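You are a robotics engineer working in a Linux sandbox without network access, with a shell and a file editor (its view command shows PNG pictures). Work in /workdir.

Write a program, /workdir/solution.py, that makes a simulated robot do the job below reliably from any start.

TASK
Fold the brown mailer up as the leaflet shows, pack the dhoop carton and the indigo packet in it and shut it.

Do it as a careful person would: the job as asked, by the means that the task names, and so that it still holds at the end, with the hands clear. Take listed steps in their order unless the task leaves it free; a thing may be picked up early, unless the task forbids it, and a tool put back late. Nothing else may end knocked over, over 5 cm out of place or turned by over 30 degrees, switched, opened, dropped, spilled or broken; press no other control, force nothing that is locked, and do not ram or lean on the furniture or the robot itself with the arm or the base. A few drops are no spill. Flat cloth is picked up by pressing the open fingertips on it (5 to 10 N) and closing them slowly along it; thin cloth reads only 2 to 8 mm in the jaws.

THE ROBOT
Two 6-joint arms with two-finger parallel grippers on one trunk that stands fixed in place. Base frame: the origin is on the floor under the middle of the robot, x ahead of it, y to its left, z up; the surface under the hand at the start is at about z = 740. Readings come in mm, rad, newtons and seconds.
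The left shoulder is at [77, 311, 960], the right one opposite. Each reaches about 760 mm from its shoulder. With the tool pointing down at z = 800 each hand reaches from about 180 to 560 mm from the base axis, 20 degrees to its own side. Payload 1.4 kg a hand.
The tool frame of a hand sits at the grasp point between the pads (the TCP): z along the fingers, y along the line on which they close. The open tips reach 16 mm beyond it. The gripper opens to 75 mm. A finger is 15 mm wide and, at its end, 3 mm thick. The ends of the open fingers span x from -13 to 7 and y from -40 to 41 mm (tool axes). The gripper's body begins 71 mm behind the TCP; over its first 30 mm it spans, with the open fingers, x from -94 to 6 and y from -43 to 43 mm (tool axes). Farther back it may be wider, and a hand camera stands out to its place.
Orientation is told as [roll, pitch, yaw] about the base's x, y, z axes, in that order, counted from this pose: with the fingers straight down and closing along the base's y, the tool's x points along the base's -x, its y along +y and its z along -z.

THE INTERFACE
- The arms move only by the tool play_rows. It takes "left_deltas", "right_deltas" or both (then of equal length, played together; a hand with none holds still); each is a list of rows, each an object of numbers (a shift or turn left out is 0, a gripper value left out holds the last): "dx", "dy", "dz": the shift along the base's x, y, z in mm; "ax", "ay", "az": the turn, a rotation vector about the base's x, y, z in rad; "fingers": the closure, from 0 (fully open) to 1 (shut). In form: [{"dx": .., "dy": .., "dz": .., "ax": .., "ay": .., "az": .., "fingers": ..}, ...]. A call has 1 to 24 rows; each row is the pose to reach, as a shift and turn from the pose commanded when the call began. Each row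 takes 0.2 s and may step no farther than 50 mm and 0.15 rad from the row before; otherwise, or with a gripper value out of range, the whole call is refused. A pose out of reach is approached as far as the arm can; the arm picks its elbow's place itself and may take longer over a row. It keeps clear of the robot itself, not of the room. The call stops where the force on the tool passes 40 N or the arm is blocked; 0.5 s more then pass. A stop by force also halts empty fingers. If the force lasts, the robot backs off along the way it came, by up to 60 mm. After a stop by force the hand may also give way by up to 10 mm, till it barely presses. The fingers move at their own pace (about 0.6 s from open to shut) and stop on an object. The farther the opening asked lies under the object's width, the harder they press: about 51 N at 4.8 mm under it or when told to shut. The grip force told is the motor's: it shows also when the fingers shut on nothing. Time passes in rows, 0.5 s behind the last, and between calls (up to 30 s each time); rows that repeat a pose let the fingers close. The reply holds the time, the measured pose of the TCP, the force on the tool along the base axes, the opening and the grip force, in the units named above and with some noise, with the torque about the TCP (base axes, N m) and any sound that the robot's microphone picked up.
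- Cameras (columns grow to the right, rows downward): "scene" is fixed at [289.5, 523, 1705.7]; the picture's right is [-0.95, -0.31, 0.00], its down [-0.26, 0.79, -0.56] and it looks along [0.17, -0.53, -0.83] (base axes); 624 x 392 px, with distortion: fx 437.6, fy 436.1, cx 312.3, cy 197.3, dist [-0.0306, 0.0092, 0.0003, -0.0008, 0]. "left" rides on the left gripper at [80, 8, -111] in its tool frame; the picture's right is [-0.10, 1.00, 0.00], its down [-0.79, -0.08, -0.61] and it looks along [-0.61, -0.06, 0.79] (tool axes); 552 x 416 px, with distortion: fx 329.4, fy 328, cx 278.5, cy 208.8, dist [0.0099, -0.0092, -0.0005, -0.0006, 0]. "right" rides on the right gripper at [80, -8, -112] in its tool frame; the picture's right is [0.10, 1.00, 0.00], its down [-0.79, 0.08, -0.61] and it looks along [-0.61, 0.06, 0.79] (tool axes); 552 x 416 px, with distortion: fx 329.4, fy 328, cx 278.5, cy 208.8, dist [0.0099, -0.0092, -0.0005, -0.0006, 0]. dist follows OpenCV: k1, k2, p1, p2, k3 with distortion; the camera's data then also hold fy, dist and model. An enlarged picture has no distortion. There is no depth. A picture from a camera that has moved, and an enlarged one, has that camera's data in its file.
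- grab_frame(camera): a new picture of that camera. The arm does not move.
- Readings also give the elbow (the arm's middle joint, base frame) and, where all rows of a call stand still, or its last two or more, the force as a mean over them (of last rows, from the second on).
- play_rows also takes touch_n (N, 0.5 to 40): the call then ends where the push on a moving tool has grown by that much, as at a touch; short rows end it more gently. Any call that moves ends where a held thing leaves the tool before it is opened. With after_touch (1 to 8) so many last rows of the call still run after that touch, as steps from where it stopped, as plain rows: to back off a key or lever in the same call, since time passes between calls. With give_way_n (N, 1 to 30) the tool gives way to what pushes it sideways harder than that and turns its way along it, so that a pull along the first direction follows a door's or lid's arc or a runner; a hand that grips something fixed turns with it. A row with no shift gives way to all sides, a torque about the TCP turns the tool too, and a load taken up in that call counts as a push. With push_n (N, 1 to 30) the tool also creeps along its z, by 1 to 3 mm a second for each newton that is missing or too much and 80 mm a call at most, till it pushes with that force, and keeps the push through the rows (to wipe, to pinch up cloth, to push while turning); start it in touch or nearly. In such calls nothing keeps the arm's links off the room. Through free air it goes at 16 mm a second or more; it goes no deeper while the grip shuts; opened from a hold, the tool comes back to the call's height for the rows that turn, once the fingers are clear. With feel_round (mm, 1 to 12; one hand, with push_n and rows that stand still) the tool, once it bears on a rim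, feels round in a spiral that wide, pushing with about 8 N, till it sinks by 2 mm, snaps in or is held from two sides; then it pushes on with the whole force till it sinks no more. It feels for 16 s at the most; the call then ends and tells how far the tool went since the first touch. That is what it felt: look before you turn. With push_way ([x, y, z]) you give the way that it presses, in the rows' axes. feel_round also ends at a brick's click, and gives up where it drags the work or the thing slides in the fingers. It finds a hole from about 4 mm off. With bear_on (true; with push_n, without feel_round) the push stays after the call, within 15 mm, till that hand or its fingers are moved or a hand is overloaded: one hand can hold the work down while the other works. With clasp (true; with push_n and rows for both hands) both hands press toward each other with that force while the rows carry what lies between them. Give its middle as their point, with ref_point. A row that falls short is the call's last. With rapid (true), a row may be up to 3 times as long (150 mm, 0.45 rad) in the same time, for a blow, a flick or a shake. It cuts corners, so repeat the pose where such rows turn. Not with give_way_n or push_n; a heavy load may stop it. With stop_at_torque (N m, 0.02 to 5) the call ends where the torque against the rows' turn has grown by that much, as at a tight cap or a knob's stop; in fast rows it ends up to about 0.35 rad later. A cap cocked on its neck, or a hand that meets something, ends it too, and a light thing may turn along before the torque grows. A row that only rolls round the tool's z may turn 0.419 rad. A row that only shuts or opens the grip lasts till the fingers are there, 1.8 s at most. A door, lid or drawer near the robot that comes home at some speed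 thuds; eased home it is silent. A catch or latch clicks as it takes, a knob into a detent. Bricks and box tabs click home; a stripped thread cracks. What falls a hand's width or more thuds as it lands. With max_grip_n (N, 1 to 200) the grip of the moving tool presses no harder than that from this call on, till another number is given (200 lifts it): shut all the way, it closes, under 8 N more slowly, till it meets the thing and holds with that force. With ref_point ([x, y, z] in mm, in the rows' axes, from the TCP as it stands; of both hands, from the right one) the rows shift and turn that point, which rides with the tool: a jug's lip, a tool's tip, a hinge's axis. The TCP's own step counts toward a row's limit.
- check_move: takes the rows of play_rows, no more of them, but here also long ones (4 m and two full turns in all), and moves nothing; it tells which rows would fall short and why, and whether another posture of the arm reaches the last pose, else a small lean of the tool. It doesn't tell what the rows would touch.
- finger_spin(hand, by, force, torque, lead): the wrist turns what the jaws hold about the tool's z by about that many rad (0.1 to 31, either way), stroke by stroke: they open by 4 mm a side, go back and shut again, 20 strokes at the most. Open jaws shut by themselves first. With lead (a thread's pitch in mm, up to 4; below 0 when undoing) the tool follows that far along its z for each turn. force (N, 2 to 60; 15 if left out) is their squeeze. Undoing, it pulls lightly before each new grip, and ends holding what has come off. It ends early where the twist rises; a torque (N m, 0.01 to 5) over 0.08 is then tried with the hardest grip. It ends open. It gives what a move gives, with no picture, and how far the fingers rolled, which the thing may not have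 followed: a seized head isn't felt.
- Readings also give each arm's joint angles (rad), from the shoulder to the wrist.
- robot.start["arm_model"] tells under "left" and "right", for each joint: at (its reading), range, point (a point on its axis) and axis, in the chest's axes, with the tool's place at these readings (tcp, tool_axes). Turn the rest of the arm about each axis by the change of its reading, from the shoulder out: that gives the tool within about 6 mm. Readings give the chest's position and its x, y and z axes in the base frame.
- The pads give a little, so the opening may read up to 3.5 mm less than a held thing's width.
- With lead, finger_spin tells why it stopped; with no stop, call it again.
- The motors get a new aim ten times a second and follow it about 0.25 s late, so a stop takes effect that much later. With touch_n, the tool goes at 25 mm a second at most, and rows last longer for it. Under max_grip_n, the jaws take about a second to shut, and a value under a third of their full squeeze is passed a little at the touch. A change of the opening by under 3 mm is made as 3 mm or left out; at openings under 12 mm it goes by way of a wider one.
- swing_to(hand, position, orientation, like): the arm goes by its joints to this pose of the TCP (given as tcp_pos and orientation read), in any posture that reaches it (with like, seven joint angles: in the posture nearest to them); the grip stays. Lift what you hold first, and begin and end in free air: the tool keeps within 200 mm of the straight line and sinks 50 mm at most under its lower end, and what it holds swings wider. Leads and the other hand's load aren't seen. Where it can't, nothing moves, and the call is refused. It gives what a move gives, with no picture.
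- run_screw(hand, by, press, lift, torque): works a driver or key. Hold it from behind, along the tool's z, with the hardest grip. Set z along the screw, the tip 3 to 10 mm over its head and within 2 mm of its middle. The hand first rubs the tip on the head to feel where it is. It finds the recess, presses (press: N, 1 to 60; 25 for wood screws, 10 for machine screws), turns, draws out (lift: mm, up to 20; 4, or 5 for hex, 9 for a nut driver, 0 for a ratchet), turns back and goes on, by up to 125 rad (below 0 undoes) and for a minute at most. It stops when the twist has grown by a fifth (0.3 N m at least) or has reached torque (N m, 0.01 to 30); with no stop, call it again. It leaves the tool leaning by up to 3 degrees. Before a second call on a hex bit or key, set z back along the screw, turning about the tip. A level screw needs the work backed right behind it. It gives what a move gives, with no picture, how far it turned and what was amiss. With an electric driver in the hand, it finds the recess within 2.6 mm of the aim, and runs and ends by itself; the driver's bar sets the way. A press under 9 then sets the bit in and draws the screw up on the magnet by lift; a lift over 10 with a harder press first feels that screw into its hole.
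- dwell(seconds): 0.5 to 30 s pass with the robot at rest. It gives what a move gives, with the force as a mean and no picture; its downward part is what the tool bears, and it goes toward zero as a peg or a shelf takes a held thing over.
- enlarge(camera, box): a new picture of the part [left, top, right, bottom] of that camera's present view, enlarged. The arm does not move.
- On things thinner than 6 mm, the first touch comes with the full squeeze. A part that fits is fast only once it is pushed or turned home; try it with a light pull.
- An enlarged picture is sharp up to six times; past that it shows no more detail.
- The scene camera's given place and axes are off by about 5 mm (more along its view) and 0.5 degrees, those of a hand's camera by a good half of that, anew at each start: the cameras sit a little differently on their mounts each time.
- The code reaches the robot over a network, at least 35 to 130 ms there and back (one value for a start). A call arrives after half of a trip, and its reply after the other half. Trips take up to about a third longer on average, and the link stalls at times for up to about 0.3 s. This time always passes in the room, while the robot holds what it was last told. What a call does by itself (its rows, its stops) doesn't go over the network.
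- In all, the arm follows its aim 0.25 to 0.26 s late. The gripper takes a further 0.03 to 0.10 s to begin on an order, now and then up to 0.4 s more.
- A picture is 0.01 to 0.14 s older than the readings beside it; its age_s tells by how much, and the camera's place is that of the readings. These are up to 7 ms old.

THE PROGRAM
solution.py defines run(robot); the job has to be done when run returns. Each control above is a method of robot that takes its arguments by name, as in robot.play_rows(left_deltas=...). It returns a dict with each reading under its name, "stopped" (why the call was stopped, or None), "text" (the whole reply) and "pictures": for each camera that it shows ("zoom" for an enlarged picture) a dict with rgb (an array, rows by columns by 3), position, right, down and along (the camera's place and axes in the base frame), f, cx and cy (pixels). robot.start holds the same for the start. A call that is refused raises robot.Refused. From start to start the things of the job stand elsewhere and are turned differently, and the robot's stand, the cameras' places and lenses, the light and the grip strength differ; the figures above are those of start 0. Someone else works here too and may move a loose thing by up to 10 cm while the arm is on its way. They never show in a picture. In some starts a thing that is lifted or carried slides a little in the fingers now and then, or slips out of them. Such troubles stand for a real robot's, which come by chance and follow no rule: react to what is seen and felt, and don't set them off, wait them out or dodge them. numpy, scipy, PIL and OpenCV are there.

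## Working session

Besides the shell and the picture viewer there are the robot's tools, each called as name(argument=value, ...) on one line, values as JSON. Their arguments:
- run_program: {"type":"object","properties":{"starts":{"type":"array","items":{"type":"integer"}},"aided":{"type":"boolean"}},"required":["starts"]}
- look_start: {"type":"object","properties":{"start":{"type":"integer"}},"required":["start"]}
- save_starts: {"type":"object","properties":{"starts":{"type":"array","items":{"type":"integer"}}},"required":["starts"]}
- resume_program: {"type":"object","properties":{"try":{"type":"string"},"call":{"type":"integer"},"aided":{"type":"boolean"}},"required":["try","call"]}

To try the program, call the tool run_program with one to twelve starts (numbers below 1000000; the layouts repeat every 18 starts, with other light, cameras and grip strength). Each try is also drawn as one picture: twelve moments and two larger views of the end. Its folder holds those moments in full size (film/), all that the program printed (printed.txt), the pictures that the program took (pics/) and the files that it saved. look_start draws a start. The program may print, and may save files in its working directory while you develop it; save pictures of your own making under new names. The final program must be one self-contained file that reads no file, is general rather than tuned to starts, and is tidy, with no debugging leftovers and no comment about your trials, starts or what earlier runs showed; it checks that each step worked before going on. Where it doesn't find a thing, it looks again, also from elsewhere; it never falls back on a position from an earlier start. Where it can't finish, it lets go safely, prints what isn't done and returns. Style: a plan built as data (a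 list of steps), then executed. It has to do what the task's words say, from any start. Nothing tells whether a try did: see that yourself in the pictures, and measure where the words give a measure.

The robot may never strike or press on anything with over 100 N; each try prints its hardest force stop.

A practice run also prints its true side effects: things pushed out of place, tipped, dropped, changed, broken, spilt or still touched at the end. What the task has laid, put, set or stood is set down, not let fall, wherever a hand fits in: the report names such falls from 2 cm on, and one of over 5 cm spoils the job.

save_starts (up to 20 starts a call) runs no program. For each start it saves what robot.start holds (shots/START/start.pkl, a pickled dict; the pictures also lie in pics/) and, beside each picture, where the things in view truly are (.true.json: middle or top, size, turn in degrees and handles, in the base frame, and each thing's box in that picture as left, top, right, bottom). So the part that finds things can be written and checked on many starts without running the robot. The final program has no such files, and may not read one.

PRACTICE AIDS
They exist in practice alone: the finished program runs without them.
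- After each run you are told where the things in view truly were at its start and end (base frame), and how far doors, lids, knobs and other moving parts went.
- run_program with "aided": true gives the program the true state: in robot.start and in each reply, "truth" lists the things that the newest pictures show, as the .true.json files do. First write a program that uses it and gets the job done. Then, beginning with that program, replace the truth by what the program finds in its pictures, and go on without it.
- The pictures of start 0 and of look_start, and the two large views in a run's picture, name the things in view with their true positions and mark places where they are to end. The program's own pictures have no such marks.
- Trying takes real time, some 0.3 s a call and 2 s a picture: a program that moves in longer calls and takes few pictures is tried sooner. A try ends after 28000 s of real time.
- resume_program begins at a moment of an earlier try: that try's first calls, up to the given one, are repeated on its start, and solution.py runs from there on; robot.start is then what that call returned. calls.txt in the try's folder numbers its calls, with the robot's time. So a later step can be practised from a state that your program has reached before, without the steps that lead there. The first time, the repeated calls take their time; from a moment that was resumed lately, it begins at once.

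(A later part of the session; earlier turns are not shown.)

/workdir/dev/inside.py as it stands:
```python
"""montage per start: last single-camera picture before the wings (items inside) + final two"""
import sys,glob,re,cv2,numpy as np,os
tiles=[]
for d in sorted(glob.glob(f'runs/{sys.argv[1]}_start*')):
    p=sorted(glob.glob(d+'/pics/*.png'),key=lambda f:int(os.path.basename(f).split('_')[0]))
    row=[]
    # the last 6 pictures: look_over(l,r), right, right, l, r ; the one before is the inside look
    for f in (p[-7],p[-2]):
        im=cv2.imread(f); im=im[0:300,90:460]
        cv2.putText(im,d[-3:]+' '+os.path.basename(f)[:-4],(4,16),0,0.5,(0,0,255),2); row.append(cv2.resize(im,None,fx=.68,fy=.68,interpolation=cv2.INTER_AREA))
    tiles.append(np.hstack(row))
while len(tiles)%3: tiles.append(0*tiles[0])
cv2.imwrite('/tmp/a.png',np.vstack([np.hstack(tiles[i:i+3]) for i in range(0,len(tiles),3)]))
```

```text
truly, at the end (base frame, mm): brown mailer middle [438.0, -8.0, 741.0], turned -89.0 degrees; brown mailer left wall top middle [437.0, 82.0, 807.0], turned to 88.3 degrees (shut 90.0, open 0.0); brown mailer right wall top middle [440.0, -98.0, 807.0], turned to 88.9 degrees (shut 90.0, open 0.0); brown mailer left lid wing middle [438.0, 71.0, 780.0], turned to 96.7 degrees (shut 90.0, open 0.0); brown mailer right lid wing middle [441.0, -88.0, 780.0], turned to 93.9 degrees (shut 90.0, open 0.0); brown mailer lid middle [439.0, -8.0, 804.0], turned to 91.3 degrees (shut 90.0, open 0.0); brown mailer left front ear middle [405.0, 81.0, 773.0], turned to 89.5 degrees (shut 90.0, open 0.0); brown mailer right front ear middle [409.0, -99.0, 773.0], turned to 89.5 degrees (shut 90.0, open 0.0); brown mailer left inner wall middle [437.0, 78.0, 775.0],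 turned to 91.1 degrees (shut 90.0, open 0.0); brown mailer left outer wall middle [437.0, 85.0, 774.0], turned to 89.6 degrees (shut 90.0, open 0.0); brown mailer right inner wall middle [440.0, -94.0, 775.0], turned to 90.5 degrees (shut 90.0, open 0.0); brown mailer right outer wall middle [440.0, -102.0, 774.0], turned to 89.6 degrees (shut 90.0, open 0.0); brown mailer front wall middle [382.0, -9.0, 774.0], turned to 89.2 degrees (shut 90.0, open 0.0); brown mailer tuck flap middle [385.0, -9.0, 773.0], turned to 88.4 degrees (shut 90.0, open 0.0); brown mailer back wall middle [494.0, -7.0, 774.0], turned to 91.2 degrees (shut 90.0, open 0.0); mailer leaflet middle [780.0, 82.0, 873.0], turned -85.0 degrees
truly, parts that move: brown mailer right front ear turns from 90 (shut) to 0 (open) degrees: -0 at the start, -6.7 to 145.4 on the way, 89.5 at the end; brown mailer left front ear turns from 90 (shut) to 0 (open) degrees: -0 at the start, -6.7 to 145.3 on the way, 89.5 at the end; brown mailer front wall turns from 90 (shut) to 0 (open) degrees: 0 at the start, -1.4 to 139.7 on the way, 89.2 at the end; brown mailer left wall top turns from 90 (shut) to 0 (open) degrees: 0 at the start, -1.3 to 92.6 on the way, 88.3 at the end; brown mailer left outer wall turns from 90 (shut) to 0 (open) degrees: -0 at the start, -5.3 to 90.4 on the way, 89.6 at the end; brown mailer left inner wall turns from 90 (shut) to 0 (open) degrees: 0 at the start, 0 to 107.2 on the way, 91.1 at the end; brown mailer right outer wall turns from 90 (shut) to 0 (open) degrees: -0 at the start, -5.2 to 90.4 on the way, 89.6 at the end; brown mailer right wall top turns from 90 (shut) to 0 (open) degrees: 0 at the start, -0.2 to 90.2 on the way, 88.9 at the end

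start 294: the program ran to its end; ended at 840 s after 437 calls; force stops 0; side effects: none; picture: runs/169_start294/film.png
truly, at the start (base frame, mm): brown mailer middle [378.0, -69.0, 741.0], turned -117.0 degrees; dhoop carton middle [303.0, 172.0, 749.0], turned 167.0 degrees; brown mailer inside top [381.0, -71.0, 743.0], turned -117.0 degrees; indigo packet middle [615.0, -457.0, 751.0], turned -168.0 degrees; brown mailer left front ear middle [351.0, 73.0, 741.0], turned to -0.0 degrees (shut 90.0, open 0.0); brown mailer front wall middle [298.0, -29.0, 741.0], turned to 0.0 degrees (shut 90.0, open 0.0); brown mailer left outer wall middle [434.0, 44.0, 741.0], turned to -0.0 degrees (shut 90.0, open 0.0); brown mailer left wall top middle [450.0, 76.0, 741.0], turned to 0.0 degrees (shut 90.0, open 0.0); brown mailer right front ear middle [248.0, -133.0, 741.0], turned to -0.0 degrees (shut 90.0, open 0.0); brown mailer left inner wall middle [466.0, 107.0, 741.0], turned to 0.0 degrees (shut 90.0, open 0.0); brown mailer right outer wall middle [322.0, -182.0, 741.0], turned to -0.0 degrees (shut 90.0, open 0.0); brown mailer left back ear middle [508.0, -5.0, 741.0], turned to 0.0 degrees (shut 90.0, open 0.0); brown mailer back wall middle [458.0, -109.0, 741.0], turned to -0.0 degrees (shut 90.0, open 0.0); brown mailer right wall top middle [306.0, -214.0, 741.0], turned to 0.0 degrees (shut 90.0, open 0.0); brown mailer right back ear middle [405.0, -211.0, 741.0], turned to 0.0 degrees (shut 90.0, open 0.0); brown mailer right inner wall middle [290.0, -245.0, 741.0], turned to 0.0 degrees (shut 90.0, open 0.0)
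truly, at the end (base frame, mm): brown mailer middle [442.0, -2.0, 741.0], turned -90.0 degrees; brown mailer right wall top middle [442.0, -92.0, 807.0], turned to 88.8 degrees (shut 90.0, open 0.0); brown mailer left wall top middle [443.0, 89.0, 807.0], turned to 86.8 degrees (shut 90.0, open 0.0); brown mailer right lid wing middle [443.0, -82.0, 780.0], turned to 94.3 degrees (shut 90.0, open 0.0); brown mailer left lid wing middle [444.0, 77.0, 780.0], turned to 97.6 degrees (shut 90.0, open 0.0); brown mailer lid middle [443.0, -2.0, 804.0], turned to 91.3 degrees (shut 90.0, open 0.0); brown mailer right inner wall middle [442.0, -88.0, 775.0], turned to 90.6 degrees (shut 90.0, open 0.0); brown mailer right front ear middle [410.0, -91.0, 773.0], turned to 89.5 degrees (shut 90.0, open 0.0); brown mailer right outer wall middle [442.0, -95.0, 774.0], turned to 89.6 degrees (shut 90.0, open 0.0); brown mailer left inner wall middle [443.0, 85.0, 775.0], turned to 92.6 degrees (shut 90.0, open 0.0); brown mailer left outer wall middle [443.0, 92.0, 774.0], turned to 89.6 degrees (shut 90.0, open 0.0); brown mailer left front ear middle [411.0, 89.0, 773.0], turned to 89.5 degrees (shut 90.0, open 0.0); brown mailer front wall middle [385.0, -1.0, 774.0], turned to 89.2 degrees (shut 90.0, open 0.0); brown mailer tuck flap middle [388.0, -1.0, 773.0], turned to 88.3 degrees (shut 90.0, open 0.0); brown mailer back wall middle [498.0, -2.0, 774.0], turned to 91.1 degrees (shut 90.0, open 0.0); mailer leaflet middle [781.0, -21.0, 873.0], turned -94.0 degrees
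truly, parts that move: brown mailer left front ear turns from 90 (shut) to 0 (open) degrees: -0 at the start, -6.5 to 144.9 on the way, 89.5 at the end; brown mailer front wall turns from 90 (shut) to 0 (open) degrees: 0 at the start, -0.9 to 139.2 on the way, 89.2 at the end; brown mailer left outer wall turns from 90 (shut) to 0 (open) degrees: -0 at the start, -4.7 to 90.5 on the way, 89.6 at the end; brown mailer left wall top turns from 90 (shut) to 0 (open) degrees: 0 at the start, 0 to 97.6 on the way, 86.8 at the end; brown mailer right front ear turns from 90 (shut) to 0 (open) degrees: -0 at the start, -6.5 to 145.6 on the way, 89.5 at the end; brown mailer left inner wall turns from 90 (shut) to 0 (open) degrees: 0 at the start, 0 to 111 on the way, 92.6 at the end; brown mailer right outer wall turns from 90 (shut) to 0 (open) degrees: -0 at the start, -4.7 to 90.4 on the way, 89.6 at the end; brown mailer left back ear turns from 90 (shut) to 0 (open) degrees: 0 at the start, -14.2 to 144.8 on the way, 89.5 at the end

start 295: the program ran to its end; ended at 776 s after 400 calls; force stops 0; side effects: none; picture: runs/169_start295/film.png
truly, at the start (base frame, mm): brown mailer middle [373.0, -28.0, 741.0], turned -92.0 degrees; dhoop carton middle [501.0, 294.0, 749.0], turned 176.0 degrees; brown mailer inside top [377.0, -28.0, 743.0], turned -92.0 degrees; indigo packet middle [449.0, -332.0, 751.0], turned 78.0 degrees; brown mailer left inner wall middle [379.0, 169.0, 741.0], turned to 0.0 degrees (shut 90.0, open 0.0); brown mailer right inner wall middle [366.0, -225.0, 741.0], turned to 0.0 degrees (shut 90.0, open 0.0); brown mailer left wall top middle [378.0, 134.0, 741.0], turned to 0.0 degrees (shut 90.0, open 0.0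); brown mailer right wall top middle [368.0, -190.0, 741.0], turned to 0.0 degrees (shut 90.0, open 0.0); brown mailer left front ear middle [289.0, 90.0, 741.0], turned to -0.0 degrees (shut 90.0, open 0.0); brown mailer right front ear middle [281.0, -140.0, 741.0], turned to -0.0 degrees (shut 90.0, open 0.0); brown mailer left outer wall middle [377.0, 98.0, 741.0], turned to -0.0 degrees (shut 90.0, open 0.0); brown mailer right outer wall middle [369.0, -154.0, 741.0], turned to -0.0 degrees (shut 90.0, open 0.0)
truly, at the end (base frame, mm): brown mailer middle [455.0, -1.0, 741.0], turned -81.0 degrees; brown mailer left wall top middle [440.0, 88.0, 807.0], turned to 88.3 degrees (shut 90.0, open 0.0); brown mailer right wall top middle [470.0, -90.0, 807.0], turned to 89.1 degrees (shut 90.0, open 0.0); brown mailer left lid wing middle [443.0, 78.0, 780.0], turned to 96.3 degrees (shut 90.0, open 0.0); brown mailer right lid wing middle [469.0, -80.0, 780.0], turned to 95.0 degrees (shut 90.0, open 0.0); brown mailer lid middle [455.0, -1.0, 804.0], turned to 91.3 degrees (shut 90.0, open 0.0); brown mailer right front ear middle [439.0, -95.0, 773.0], turned to 89.5 degrees (shut 90.0, open 0.0); brown mailer left outer wall middle [440.0, 91.0, 774.0], turned to 89.6 degrees (shut 90.0, open 0.0); brown mailer left inner wall middle [441.0, 84.0, 775.0], turned to 91.1 degrees (shut 90.0, open 0.0); brown mailer right inner wall middle [469.0, -86.0, 775.0], turned to 90.3 degrees (shut 90.0, open 0.0); brown mailer right outer wall middle [471.0, -93.0, 774.0], turned to 89.6 degrees (shut 90.0, open 0.0); brown mailer left front ear middle [409.0, 83.0, 773.0], turned to 89.5 degrees (shut 90.0, open 0.0); brown mailer front wall middle [399.0, -10.0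, 774.0], turned to 89.2 degrees (shut 90.0, open 0.0); brown mailer tuck flap middle [402.0, -10.0, 773.0], turned to 88.4 degrees (shut 90.0, open 0.0); brown mailer back wall middle [510.0, 8.0, 774.0], turned to 91.2 degrees (shut 90.0, open 0.0); mailer leaflet middle [771.0, 61.0, 873.0], turned -92.0 degrees
truly, parts that move: brown mailer left inner wall turns from 90 (shut) to 0 (open) degrees: 0 at the start, 0 to 106.1 on the way, 91.1 at the end; brown mailer right inner wall turns from 90 (shut) to 0 (open) degrees: 0 at the start, 0 to 107.1 on the way, 90.3 at the end; brown mailer left wall top turns from 90 (shut) to 0 (open) degrees: 0 at the start, 0 to 90.4 on the way, 88.3 at the end; brown mailer right wall top turns from 90 (shut) to 0 (open) degrees: 0 at the start, 0 to 94 on the way, 89.1 at the end; brown mailer left front ear turns from 90 (shut) to 0 (open) degrees: -0 at the start, -6.7 to 144.5 on the way, 89.5 at the end; brown mailer right front ear turns from 90 (shut) to 0 (open) degrees: -0 at the start, -6.7 to 146 on the way, 89.5 at the end; brown mailer left outer wall turns from 90 (shut) to 0 (open) degrees: -0 at the start, -4.3 to 90.4 on the way, 89.6 at the end; brown mailer right outer wall turns from 90 (shut) to 0 (open) degrees: -0 at the start, -4.3 to 90.5 on the way, 89.6 at the end

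start 296: the program ran to its end; ended at 764 s after 386 calls; force stops 0; side effects: none; picture: runs/169_start296/film.png
truly, at the start (base frame, mm): brown mailer middle [393.0, 162.0, 741.0], turned -66.0 degrees; dhoop carton middle [454.0, 437.0, 749.0], turned -128.0 degrees; brown mailer inside top [396.0, 163.0, 743.0], turned -66.0 degrees; indigo packet middle [619.0, -247.0, 751.0], turned -129.0 degrees; brown mailer left outer wall middle [341.0, 277.0, 741.0], turned to -0.0 degrees (shut 90.0, open 0.0); brown mailer left front ear middle [265.0, 231.0, 741.0], turned to -0.0 degrees (shut 90.0, open 0.0); brown mailer left wall top middle [326.0, 309.0, 741.0], turned to 0.0 degrees (shut 90.0, open 0.0); brown mailer front wall middle [312.0, 125.0, 741.0], turned to 0.0 degrees (shut 90.0, open 0.0); brown mailer left inner wall middle [312.0, 342.0, 741.0], turned to 0.0 degrees (shut 90.0, open 0.0); brown mailer left back ear middle [425.0, 303.0, 741.0], turned to 0.0 degrees (shut 90.0, open 0.0); brown mailer back wall middle [474.0, 198.0, 741.0], turned to -0.0 degrees (shut 90.0, open 0.0); brown mailer right front ear middle [360.0, 21.0, 741.0], turned to -0.0 degrees (shut 90.0, open 0.0); brown mailer left lid wing middle [510.0, 331.0, 741.0], turned to 0.0 degrees (shut 90.0, open 0.0); brown mailer right outer wall middle [444.0, 47.0, 741.0], turned to -0.0 degrees (shut 90.0, open 0.0); brown mailer lid middle [553.0, 234.0, 741.0], turned to -0.0 degrees (shut 90.0, open 0.0); brown mailer right back ear middle [520.0, 93.0, 741.0], turned to 0.0 degrees (shut 90.0, open 0.0)
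truly, at the end (base frame, mm): brown mailer middle [443.0, -25.0, 741.0], turned -78.0 degrees; brown mailer left wall top middle [424.0, 64.0, 807.0], turned to 88.7 degrees (shut 90.0, open 0.0); brown mailer right wall top middle [461.0, -113.0, 807.0], turned to 88.8 degrees (shut 90.0, open 0.0); brown mailer left lid wing middle [428.0, 53.0, 780.0], turned to 96.1 degrees (shut 90.0, open 0.0); brown mailer left outer wall middle [424.0, 67.0, 774.0], turned to 89.6 degrees (shut 90.0, open 0.0); brown mailer left inner wall middle [425.0, 60.0, 775.0], turned to 90.7 degrees (shut 90.0, open 0.0); brown mailer lid middle [443.0, -25.0, 804.0], turned to 91.3 degrees (shut 90.0, open 0.0); brown mailer right lid wing middle [460.0, -103.0, 780.0], turned to 94.0 degrees (shut 90.0, open 0.0); brown mailer right front ear middle [430.0, -119.0, 773.0], turned to 89.5 degrees (shut 90.0, open 0.0); brown mailer right inner wall middle [461.0, -109.0, 775.0], turned to 90.5 degrees (shut 90.0, open 0.0); brown mailer right outer wall middle [462.0, -116.0, 774.0], turned to 89.6 degrees (shut 90.0, open 0.0); brown mailer front wall middle [387.0, -36.0, 774.0], turned to 89.2 degrees (shut 90.0, open 0.0); brown mailer tuck flap middle [390.0, -36.0, 773.0], turned to 88.3 degrees (shut 90.0, open 0.0); brown mailer back wall middle [498.0, -13.0, 774.0], turned to 91.1 degrees (shut 90.0, open 0.0); mailer leaflet middle [837.0, 177.0, 873.0], turned -92.0 degrees
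truly, parts that move: brown mailer left outer wall turns from 90 (shut) to 0 (open) degrees: -0 at the start, -5.3 to 90.5 on the way, 89.6 at the end; brown mailer left front ear turns from 90 (shut) to 0 (open) degrees: -0 at the start, -6.2 to 145.1 on the way, 89.5 at the end; brown mailer left wall top turns from 90 (shut) to 0 (open) degrees: 0 at the start, -0.4 to 91.1 on the way, 88.7 at the end; brown mailer front wall turns from 90 (shut) to 0 (open) degrees: 0 at the start, -1.4 to 139.1 on the way, 89.2 at the end; brown mailer left inner wall turns from 90 (shut) to 0 (open) degrees: 0 at the start, 0 to 110.2 on the way, 90.7 at the end; brown mailer left back ear turns from 90 (shut) to 0 (open) degrees: 0 at the start, -16.1 to 145.3 on the way, 89.5 at the end; brown mailer back wall turns from 90 (shut) to 0 (open) degrees: -0 at the start, -0 to 143.5 on the way, 91.1 at the end; brown mailer right front ear turns from 90 (shut) to 0 (open) degrees: -0 at the start, -6.2 to 145.1 on the way, 89.5 at the end

start 297: the program ran to its end; ended at 848 s after 442 calls; force stops 0; side effects: none; picture: runs/169_start297/film.png
truly, at the start (base frame, mm): brown mailer middle [350.0, 30.0, 741.0], turned -109.0 degrees; dhoop carton middle [233.0, 365.0, 749.0], turned 153.0 degrees; brown mailer inside top [354.0, 29.0, 743.0], turned -109.0 degrees; indigo packet middle [222.0, -254.0, 751.0], turned 40.0 degrees; brown mailer right outer wall middle [308.0, -89.0, 741.0], turned to -0.0 degrees (shut 90.0, open 0.0); brown mailer right wall top middle [297.0, -123.0, 741.0], turned to 0.0 degrees (shut 90.0, open 0.0); brown mailer right inner wall middle [285.0, -156.0, 741.0], turned to 0.0 degrees (shut 90.0, open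 0.0); brown mailer right back ear middle [395.0, -107.0, 741.0], turned to 0.0 degrees (shut 90.0, open 0.0); brown mailer right front ear middle [229.0, -50.0, 741.0], turned to -0.0 degrees (shut 90.0, open 0.0); brown mailer left front ear middle [305.0, 168.0, 741.0], turned to -0.0 degrees (shut 90.0, open 0.0); brown mailer left outer wall middle [391.0, 149.0, 741.0], turned to -0.0 degrees (shut 90.0, open 0.0); brown mailer back wall middle [434.0, 1.0, 741.0], turned to -0.0 degrees (shut 90.0, open 0.0); brown mailer left wall top middle [403.0, 183.0, 741.0], turned to 0.0 degrees (shut 90.0, open 0.0); brown mailer front wall middle [266.0, 59.0, 741.0], turned to 0.0 degrees (shut 90.0, open 0.0); brown mailer right lid wing middle [482.0, -128.0, 741.0], turned to 0.0 degrees (shut 90.0, open 0.0); brown mailer left inner wall middle [415.0, 216.0, 741.0], turned to 0.0 degrees (shut 90.0, open 0.0)
truly, at the end (base frame, mm): brown mailer middle [440.0, 9.0, 741.0], turned -88.0 degrees; brown mailer left wall top middle [437.0, 99.0, 807.0], turned to 88.1 degrees (shut 90.0, open 0.0); brown mailer right wall top middle [444.0, -81.0, 807.0], turned to 88.9 degrees (shut 90.0, open 0.0); brown mailer left lid wing middle [439.0, 88.0, 780.0], turned to 98.1 degrees (shut 90.0, open 0.0); brown mailer right lid wing middle [444.0, -72.0, 780.0], turned to 92.8 degrees (shut 90.0, open 0.0); brown mailer lid middle [441.0, 9.0, 804.0], turned to 91.3 degrees (shut 90.0, open 0.0); brown mailer right front ear middle [412.0, -82.0, 773.0], turned to 89.5 degrees (shut 90.0, open 0.0); brown mailer left inner wall middle [437.0, 96.0, 775.0], turned to 91.2 degrees (shut 90.0, open 0.0); brown mailer left outer wall middle [437.0, 103.0, 774.0], turned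 to 89.6 degrees (shut 90.0, open 0.0); brown mailer left front ear middle [405.0, 98.0, 773.0], turned to 89.5 degrees (shut 90.0, open 0.0); brown mailer right inner wall middle [443.0, -77.0, 775.0], turned to 90.4 degrees (shut 90.0, open 0.0); brown mailer right outer wall middle [444.0, -84.0, 774.0], turned to 89.6 degrees (shut 90.0, open 0.0); brown mailer front wall middle [383.0, 7.0, 774.0], turned to 89.2 degrees (shut 90.0, open 0.0); brown mailer tuck flap middle [386.0, 7.0, 773.0], turned to 88.3 degrees (shut 90.0, open 0.0); brown mailer back wall middle [496.0, 11.0, 774.0], turned to 91.1 degrees (shut 90.0, open 0.0); mailer leaflet middle [743.0, -83.0, 873.0], turned -89.0 degrees
truly, parts that move: brown mailer right outer wall turns from 90 (shut) to 0 (open) degrees: -0 at the start, -5.2 to 90.4 on the way, 89.6 at the end; brown mailer right wall top turns from 90 (shut) to 0 (open) degrees: 0 at the start, -0.8 to 90.2 on the way, 88.9 at the end; brown mailer right inner wall turns from 90 (shut) to 0 (open) degrees: 0 at the start, 0 to 110.2 on the way, 90.4 at the end; brown mailer right back ear turns from 90 (shut) to 0 (open) degrees: 0 at the start, -12.6 to 144.3 on the way, 89.5 at the end; brown mailer right front ear turns from 90 (shut) to 0 (open) degrees: -0 at the start, -6.3 to 145.5 on the way, 89.5 at the end; brown mailer left front ear turns from 90 (shut) to 0 (open) degrees: -0 at the start, -6.3 to 144.7 on the way, 89.5 at the end; brown mailer left outer wall turns from 90 (shut) to 0 (open) degrees: -0 at the start, -5.1 to 90.4 on the way, 89.6 at the end; brown mailer back wall turns from 90 (shut) to 0 (open) degrees: -0 at the start, -0.1 to 143.2 on the way, 91.1 at the end

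start 298: the program ran to its end; ended at 836 s after 418 calls; force stops 0; side effects: none; picture: runs/169_start298/film.png
truly, at the start (base frame, mm): brown mailer middle [333.0, -95.0, 741.0], turned -120.0 degrees; dhoop carton middle [526.0, 168.0, 749.0], turned -130.0 degrees; brown mailer inside top [337.0, -97.0, 743.0], turned -120.0 degrees; indigo packet middle [453.0, -432.0, 751.0], turned 76.0 degrees; brown mailer right back ear middle [352.0, -239.0, 741.0], turned to 0.0 degrees (shut 90.0, open 0.0); brown mailer right lid wing middle [433.0, -276.0, 741.0], turned to 0.0 degrees (shut 90.0, open 0.0); brown mailer right inner wall middle [235.0, -266.0, 741.0], turned to 0.0 degrees (shut 90.0, open 0.0); brown mailer right wall top middle [252.0, -236.0, 741.0], turned to 0.0 degrees (shut 90.0, open 0.0); brown mailer right outer wall middle [270.0, -205.0, 741.0], turned to -0.0 degrees (shut 90.0, open 0.0); brown mailer back wall middle [411.0, -140.0, 741.0], turned to -0.0 degrees (shut 90.0, open 0.0); brown mailer lid middle [486.0, -184.0, 741.0], turned to -0.0 degrees (shut 90.0, open 0.0); brown mailer tuck flap middle [559.0, -226.0, 741.0], turned to -0.0 degrees (shut 90.0, open 0.0); brown mailer front wall middle [257.0, -51.0, 741.0], turned to 0.0 degrees (shut 90.0, open 0.0); brown mailer left lid wing middle [539.0, -92.0, 741.0], turned to 0.0 degrees (shut 90.0, open 0.0); brown mailer left back ear middle [467.0, -40.0, 741.0], turned to 0.0 degrees (shut 90.0, open 0.0); brown mailer left outer wall middle [396.0, 14.0, 741.0], turned to -0.0 degrees (shut 90.0, open 0.0)
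truly, at the end (base frame, mm): brown mailer middle [450.0, 6.0, 741.0], turned -89.0 degrees; brown mailer right wall top middle [451.0, -84.0, 807.0], turned to 89.1 degrees (shut 90.0, open 0.0); brown mailer left wall top middle [449.0, 96.0, 807.0], turned to 86.6 degrees (shut 90.0, open 0.0); brown mailer right lid wing middle [452.0, -74.0, 780.0], turned to 94.3 degrees (shut 90.0, open 0.0); brown mailer left lid wing middle [450.0, 85.0, 780.0], turned to 96.8 degrees (shut 90.0, open 0.0); brown mailer lid middle [450.0, 6.0, 804.0], turned to 91.2 degrees (shut 90.0, open 0.0); brown mailer right front ear middle [419.0, -85.0, 773.0], turned to 89.5 degrees (shut 90.0, open 0.0); brown mailer right inner wall middle [451.0, -81.0, 775.0], turned to 90.3 degrees (shut 90.0, open 0.0); brown mailer right outer wall middle [451.0, -88.0, 774.0], turned to 89.6 degrees (shut 90.0, open 0.0); brown mailer left inner wall middle [449.0, 92.0, 775.0], turned to 92.7 degrees (shut 90.0, open 0.0); brown mailer left outer wall middle [448.0, 99.0, 774.0], turned to 89.6 degrees (shut 90.0, open 0.0); brown mailer left front ear middle [417.0, 95.0, 773.0], turned to 89.5 degrees (shut 90.0, open 0.0); brown mailer front wall middle [393.0, 5.0, 774.0], turned to 89.2 degrees (shut 90.0, open 0.0); brown mailer tuck flap middle [396.0, 5.0, 773.0], turned to 88.4 degrees (shut 90.0, open 0.0); brown mailer back wall middle [506.0, 7.0, 774.0], turned to 91.2 degrees (shut 90.0, open 0.0); mailer leaflet middle [772.0, -6.0, 873.0], turned -90.0 degrees
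truly, parts that move: brown mailer right back ear turns from 90 (shut) to 0 (open) degrees: 0 at the start, -9.9 to 144.6 on the way, 89.5 at the end; brown mailer right lid wing turns from 90 (shut) to 0 (open) degrees: 0 at the start, -1.7 to 152.7 on the way, 94.3 at the end; brown mailer right inner wall turns from 90 (shut) to 0 (open) degrees: 0 at the start, 0 to 110.1 on the way, 90.3 at the end; brown mailer right wall top turns from 90 (shut) to 0 (open) degrees: 0 at the start, -0.9 to 97.4 on the way, 89.1 at the end; brown mailer right outer wall turns from 90 (shut) to 0 (open) degrees: -0 at the start, -5.1 to 90.4 on the way, 89.6 at the end; brown mailer back wall turns from 90 (shut) to 0 (open) degrees: -0 at the start, -0 to 141.8 on the way, 91.2 at the end; brown mailer lid turns from 90 (shut) to 0 (open) degrees: -0 at the start, -72 to 91.3 on the way, 91.2 at the end; brown mailer tuck flap turns from 90 (shut) to 0 (open) degrees: -0 at the start, -0 to 108.3 on the way, 88.4 at the end
the dhoop carton does not show squarely between the fingers

start 299: the program ran to its end; ended at 858 s after 430 calls; force stops 0; side effects: none; picture: runs/169_start299/film.png
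truly, at the start (base frame, mm): brown mailer middle [275.0, -99.0, 741.0], turned -75.0 degrees; dhoop carton middle [391.0, 204.0, 749.0], turned -109.0 degrees; brown mailer inside top [278.0, -98.0, 743.0], turned -75.0 degrees; indigo packet middle [533.0, -332.0, 751.0], turned 0.0 degrees; brown mailer left outer wall middle [241.0, 22.0, 741.0], turned to -0.0 degrees (shut 90.0, open 0.0); brown mailer left wall top middle [232.0, 57.0, 741.0], turned to 0.0 degrees (shut 90.0, open 0.0); brown mailer left back ear middle [329.0, 35.0, 741.0], turned to 0.0 degrees (shut 90.0, open 0.0); brown mailer left inner wall middle [222.0, 91.0, 741.0], turned to 0.0 degrees (shut 90.0, open 0.0); brown mailer left front ear middle [160.0, -11.0, 741.0], turned to -0.0 degrees (shut 90.0, open 0.0); brown mailer left lid wing middle [417.0, 50.0, 741.0], turned to 0.0 degrees (shut 90.0, open 0.0); brown mailer back wall middle [361.0, -75.0, 741.0], turned to -0.0 degrees (shut 90.0, open 0.0); brown mailer front wall middle [189.0, -123.0, 741.0], turned to 0.0 degrees (shut 90.0, open 0.0); brown mailer lid middle [445.0, -52.0, 741.0], turned to -0.0 degrees (shut 90.0, open 0.0); brown mailer right back ear middle [389.0, -187.0, 741.0], turned to 0.0 degrees (shut 90.0, open 0.0); brown mailer right outer wall middle [308.0, -221.0, 741.0], turned to -0.0 degrees (shut 90.0, open 0.0); brown mailer tuck flap middle [525.0, -30.0, 741.0], turned to -0.0 degrees (shut 90.0, open 0.0)
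truly, at the end (base frame, mm): brown mailer middle [445.0, -13.0, 741.0], turned -89.0 degrees; brown mailer right wall top middle [446.0, -103.0, 807.0], turned to 88.8 degrees (shut 90.0, open 0.0); brown mailer left wall top middle [444.0, 77.0, 807.0], turned to 86.7 degrees (shut 90.0, open 0.0); brown mailer right lid wing middle [447.0, -93.0, 780.0], turned to 95.0 degrees (shut 90.0, open 0.0); brown mailer lid middle [445.0, -13.0, 804.0], turned to 91.2 degrees (shut 90.0, open 0.0); brown mailer left lid wing middle [445.0, 66.0, 780.0], turned to 96.1 degrees (shut 90.0, open 0.0); brown mailer right front ear middle [414.0, -104.0, 773.0], turned to 89.5 degrees (shut 90.0, open 0.0); brown mailer right inner wall middle [446.0, -99.0, 775.0], turned to 90.5 degrees (shut 90.0, open 0.0); brown mailer right outer wall middle [446.0, -107.0, 774.0], turned to 89.6 degrees (shut 90.0, open 0.0); brown mailer left inner wall middle [444.0, 73.0, 775.0], turned to 92.6 degrees (shut 90.0, open 0.0); brown mailer left outer wall middle [444.0, 80.0, 774.0], turned to 89.6 degrees (shut 90.0, open 0.0); brown mailer left front ear middle [412.0, 77.0, 773.0], turned to 89.5 degrees (shut 90.0, open 0.0); brown mailer front wall middle [388.0, -14.0, 774.0], turned to 89.2 degrees (shut 90.0, open 0.0); brown mailer tuck flap middle [391.0, -14.0, 773.0], turned to 88.4 degrees (shut 90.0, open 0.0); brown mailer back wall middle [501.0, -12.0, 774.0], turned to 91.2 degrees (shut 90.0, open 0.0); mailer leaflet middle [714.0, -17.0, 873.0], turned -82.0 degrees
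truly, parts that move: brown mailer left outer wall turns from 90 (shut) to 0 (open) degrees: -0 at the start, -4.4 to 90.5 on the way, 89.6 at the end; brown mailer left wall top turns from 90 (shut) to 0 (open) degrees: 0 at the start, -0.5 to 90.3 on the way, 86.7 at the end; brown mailer left back ear turns from 90 (shut) to 0 (open) degrees: 0 at the start, -13.4 to 145.1 on the way, 89.5 at the end; brown mailer left inner wall turns from 90 (shut) to 0 (open) degrees: 0 at the start, 0 to 109.8 on the way, 92.6 at the end; brown mailer left front ear turns from 90 (shut) to 0 (open) degrees: -0 at the start, -5.4 to 144.5 on the way, 89.5 at the end; brown mailer left lid wing turns from 90 (shut) to 0 (open) degrees: 0 at the start, -4.9 to 151.9 on the way, 96.1 at the end; brown mailer back wall turns from 90 (shut) to 0 (open) degrees: -0 at the start, -0.1 to 142.6 on the way, 91.2 at the end; brown mailer front wall turns from 90 (shut) to 0 (open) degrees: 0 at the start, -1.5 to 138.6 on the way, 89.2 at the end
```

```bash
cd /workdir; cmp solution.py keep/final_168.py && cmp solution.py runs/169_start290/solution.py && echo "solution.py is the tested build"; for d in runs/169_*; do echo "$d: $(cat $d/printed.txt | tr '\n' '|' | cut -c1-220)"; done; python3 dev/inside.py 169; grep -n -i "stop" runs/169_start290/calls.txt | cut -c1-260 | head; tail -50 runs/169_start290/calls.txt | cut -c1-170; ls runs/169_start290/pics | tail -12
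```

```text
solution.py is the tested build
runs/169_start288: the indigo packet does not show squarely between the fingers|
runs/169_start289: 
runs/169_start290: shut the lid: stopped in row 15 (right hand): the force on the tool passed its limit at 40 N (the readings are from after the stop); the commanded pose is now the measured one|
runs/169_start291: 
runs/169_start292: the indigo packet does not show squarely between the fingers|
runs/169_start293: 
runs/169_start294: 
runs/169_start295: 
runs/169_start296: 
runs/169_start297: 
runs/169_start298: the dhoop carton does not show squarely between the fingers|
runs/169_start299: 
404 760.4 s play_rows
405 761.3 s play_rows
406 762.5 s play_rows
407 763.6 s play_rows
408 764.8 s play_rows
409 766.8 s play_rows
410 769.4 s play_rows
411 769.4 s grab_frame
412 771.5 s play_rows
413 772.8 s play_rows
414 776.8 s play_rows
415 778.3 s play_rows
416 781.5 s play_rows
417 782.9 s play_rows
418 784.2 s play_rows
419 785.8 s play_rows
420 789.0 s play_rows
421 790.5 s play_rows
422 795.2 s play_rows
423 796.9 s play_rows
424 797.0 s grab_frame
425 799.7 s play_rows
426 801.5 s play_rows
427 802.6 s play_rows
428 807.2 s play_rows
429 809.6 s play_rows
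430 813.0 s play_rows
431 813.0 s grab_frame
432 816.1 s play_rows
433 817.3 s play_rows
434 820.0 s play_rows
435 821.1 s play_rows
436 826.5 s play_rows
437 827.6 s play_rows
438 829.4 s play_rows
439 831.0 s play_rows
440 832.7 s play_rows
441 835.5 s play_rows
442 838.9 s play_rows
443 839.9 s play_rows
444 841.4 s play_rows
445 844.3 s play_rows
446 845.2 s play_rows
447 846.6 s play_rows
448 849.4 s play_rows
449 851.9 s play_rows
450 852.7 s swing_to
451 853.4 s swing_to
452 853.5 s grab_frame
453 853.6 s grab_frame
445_right.json
445_right.png
460_right.json
460_right.png
474_right.json
474_right.png
481_right.json
481_right.png
503_left.json
503_left.png
504_right.json
504_right.png
```

View /tmp/a.png

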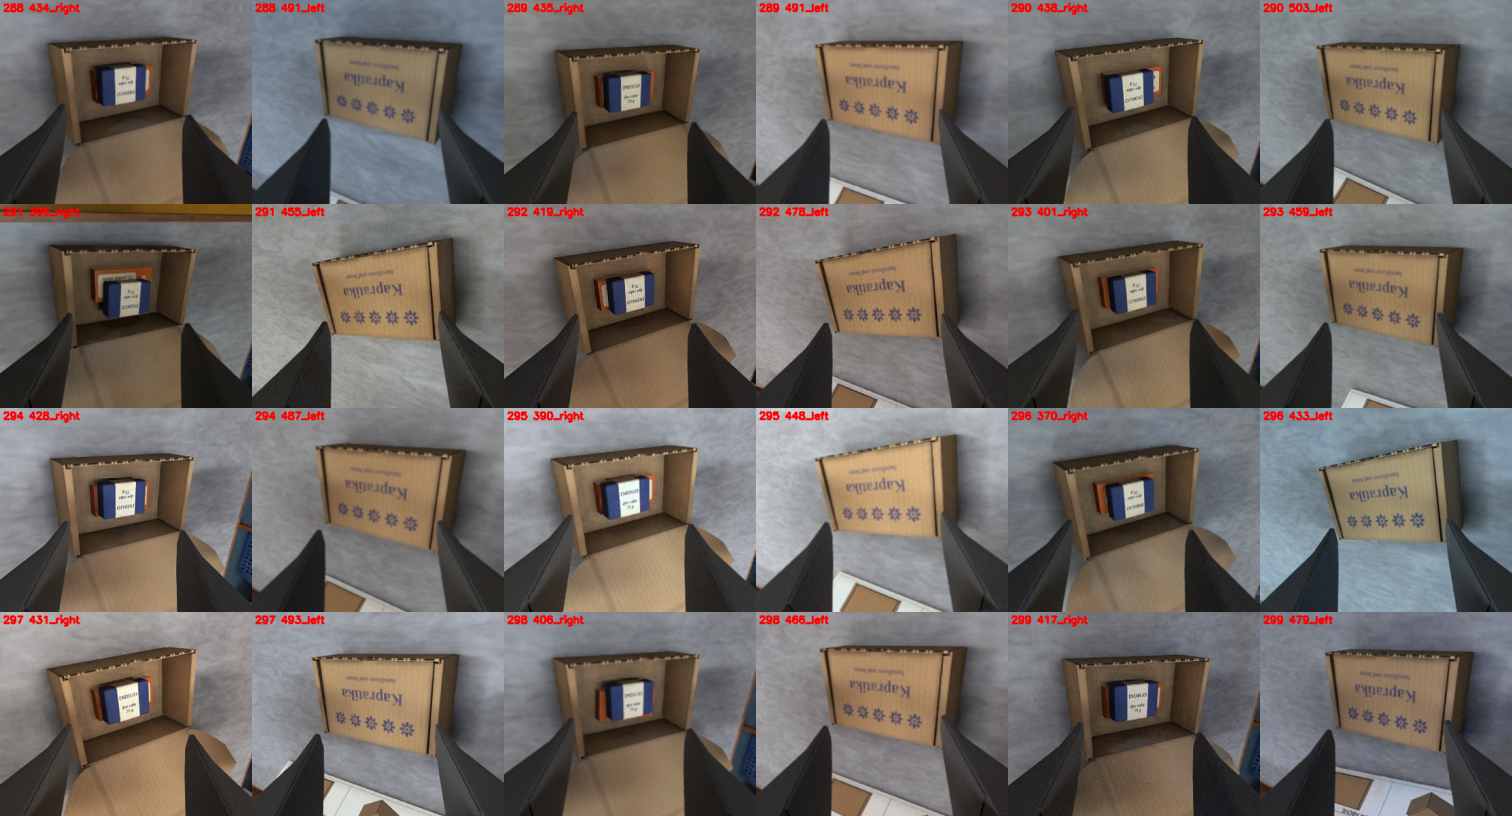

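View /workdir/runs/169_start290/film.png

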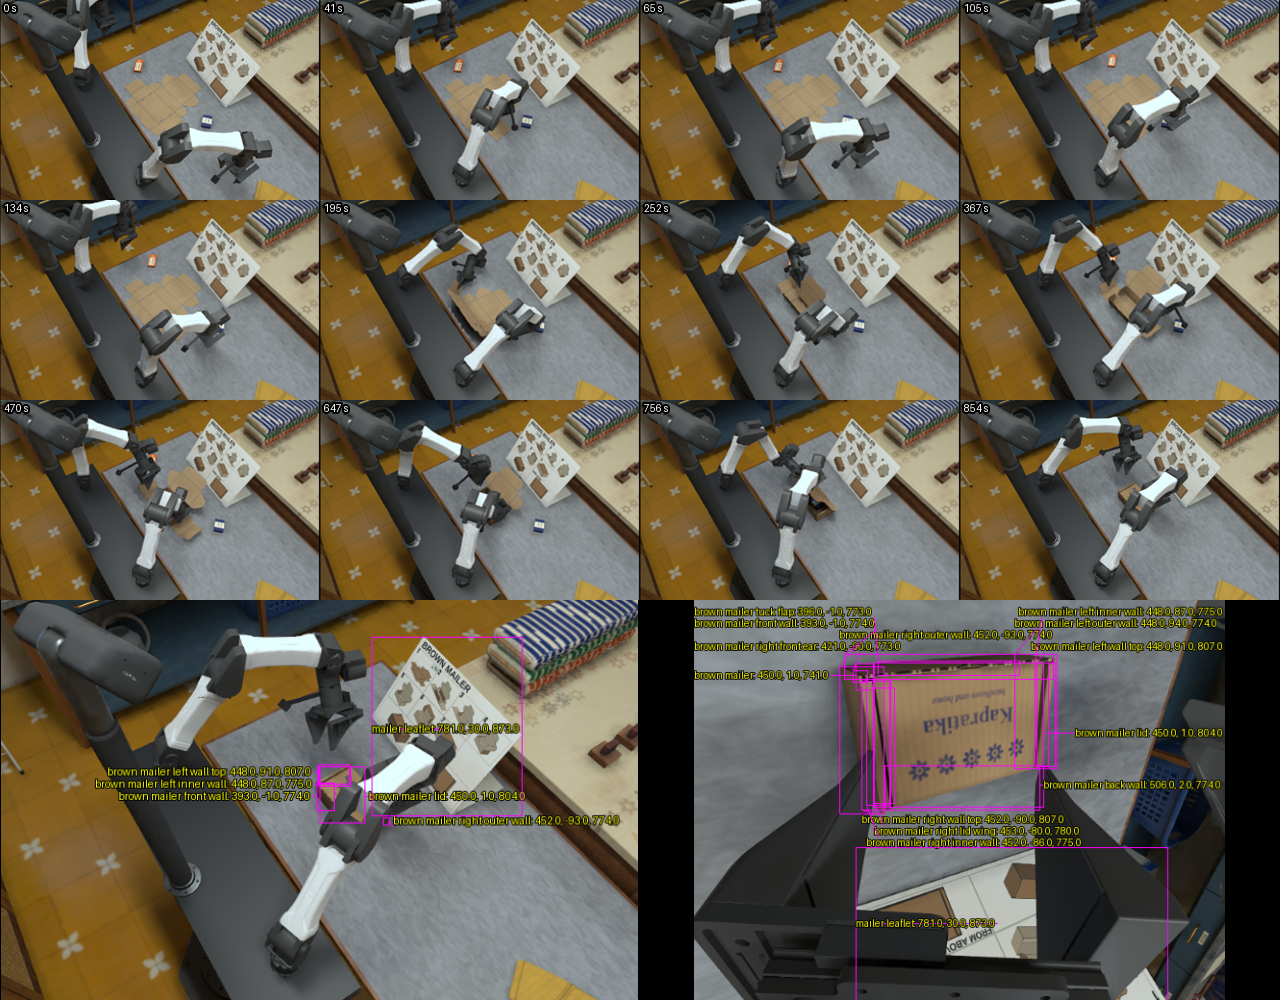

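```bash
cd /workdir && ls runs/169_start290 runs/169_start290/film; diff <(tail -24 runs/169_start290/calls.txt | awk '{print $4, $2-p; p=$2}') <(tail -24 runs/169_start289/calls.txt | awk '{print $4, $2-p; p=$2}') -y -W 60; python3 -m py_compile solution.py && echo compiles
```

```text
runs/169_start290:
calls.txt
film
film.png
pics
printed.txt
solution.py

runs/169_start290/film:
00_0s.png
01_41s.png
02_65s.png
03_105s.png
04_134s.png
05_195s.png
06_252s.png
07_367s.png
08_470s.png
09_647s.png
10_756s.png
11_854s.png
play_rows 813		     |	play_rows 834.4
grab_frame 0		     |	play_rows 2
play_rows 3.1		     |	grab_frame 0.1
			     >	play_rows 3.9
			     >	play_rows 1.8
			     >	play_rows 4.5
			     >	play_rows 2.4
			     >	play_rows 3.7
			     >	grab_frame 0.1
			     >	play_rows 3.4
			     >	play_rows 1.3
			     >	play_rows 2.6
play_rows 1.2			play_rows 1.2
play_rows 2.7		     <
play_rows 1.1		     <
play_rows 5.4			play_rows 5.4
play_rows 1.1			play_rows 1.1
play_rows 1.8			play_rows 1.8
play_rows 1.6			play_rows 1.6
play_rows 1.7		     |	play_rows 1.6
play_rows 2.8		     |	play_rows 2.6
play_rows 3.4		     |	play_rows 3.8
play_rows 1		     |	play_rows 2.3
play_rows 1.5		     |	play_rows 2.6
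play_rows 2.9		     <
play_rows 0.9		     <
play_rows 1.4		     <
play_rows 2.8		     <
play_rows 2.5		     <
swing_to 0.8		     <
swing_to 0.7		     <
grab_frame 0.1		     <
grab_frame 0.1			grab_frame 0.1
			     >	grab_frame 0.2
compiles
```

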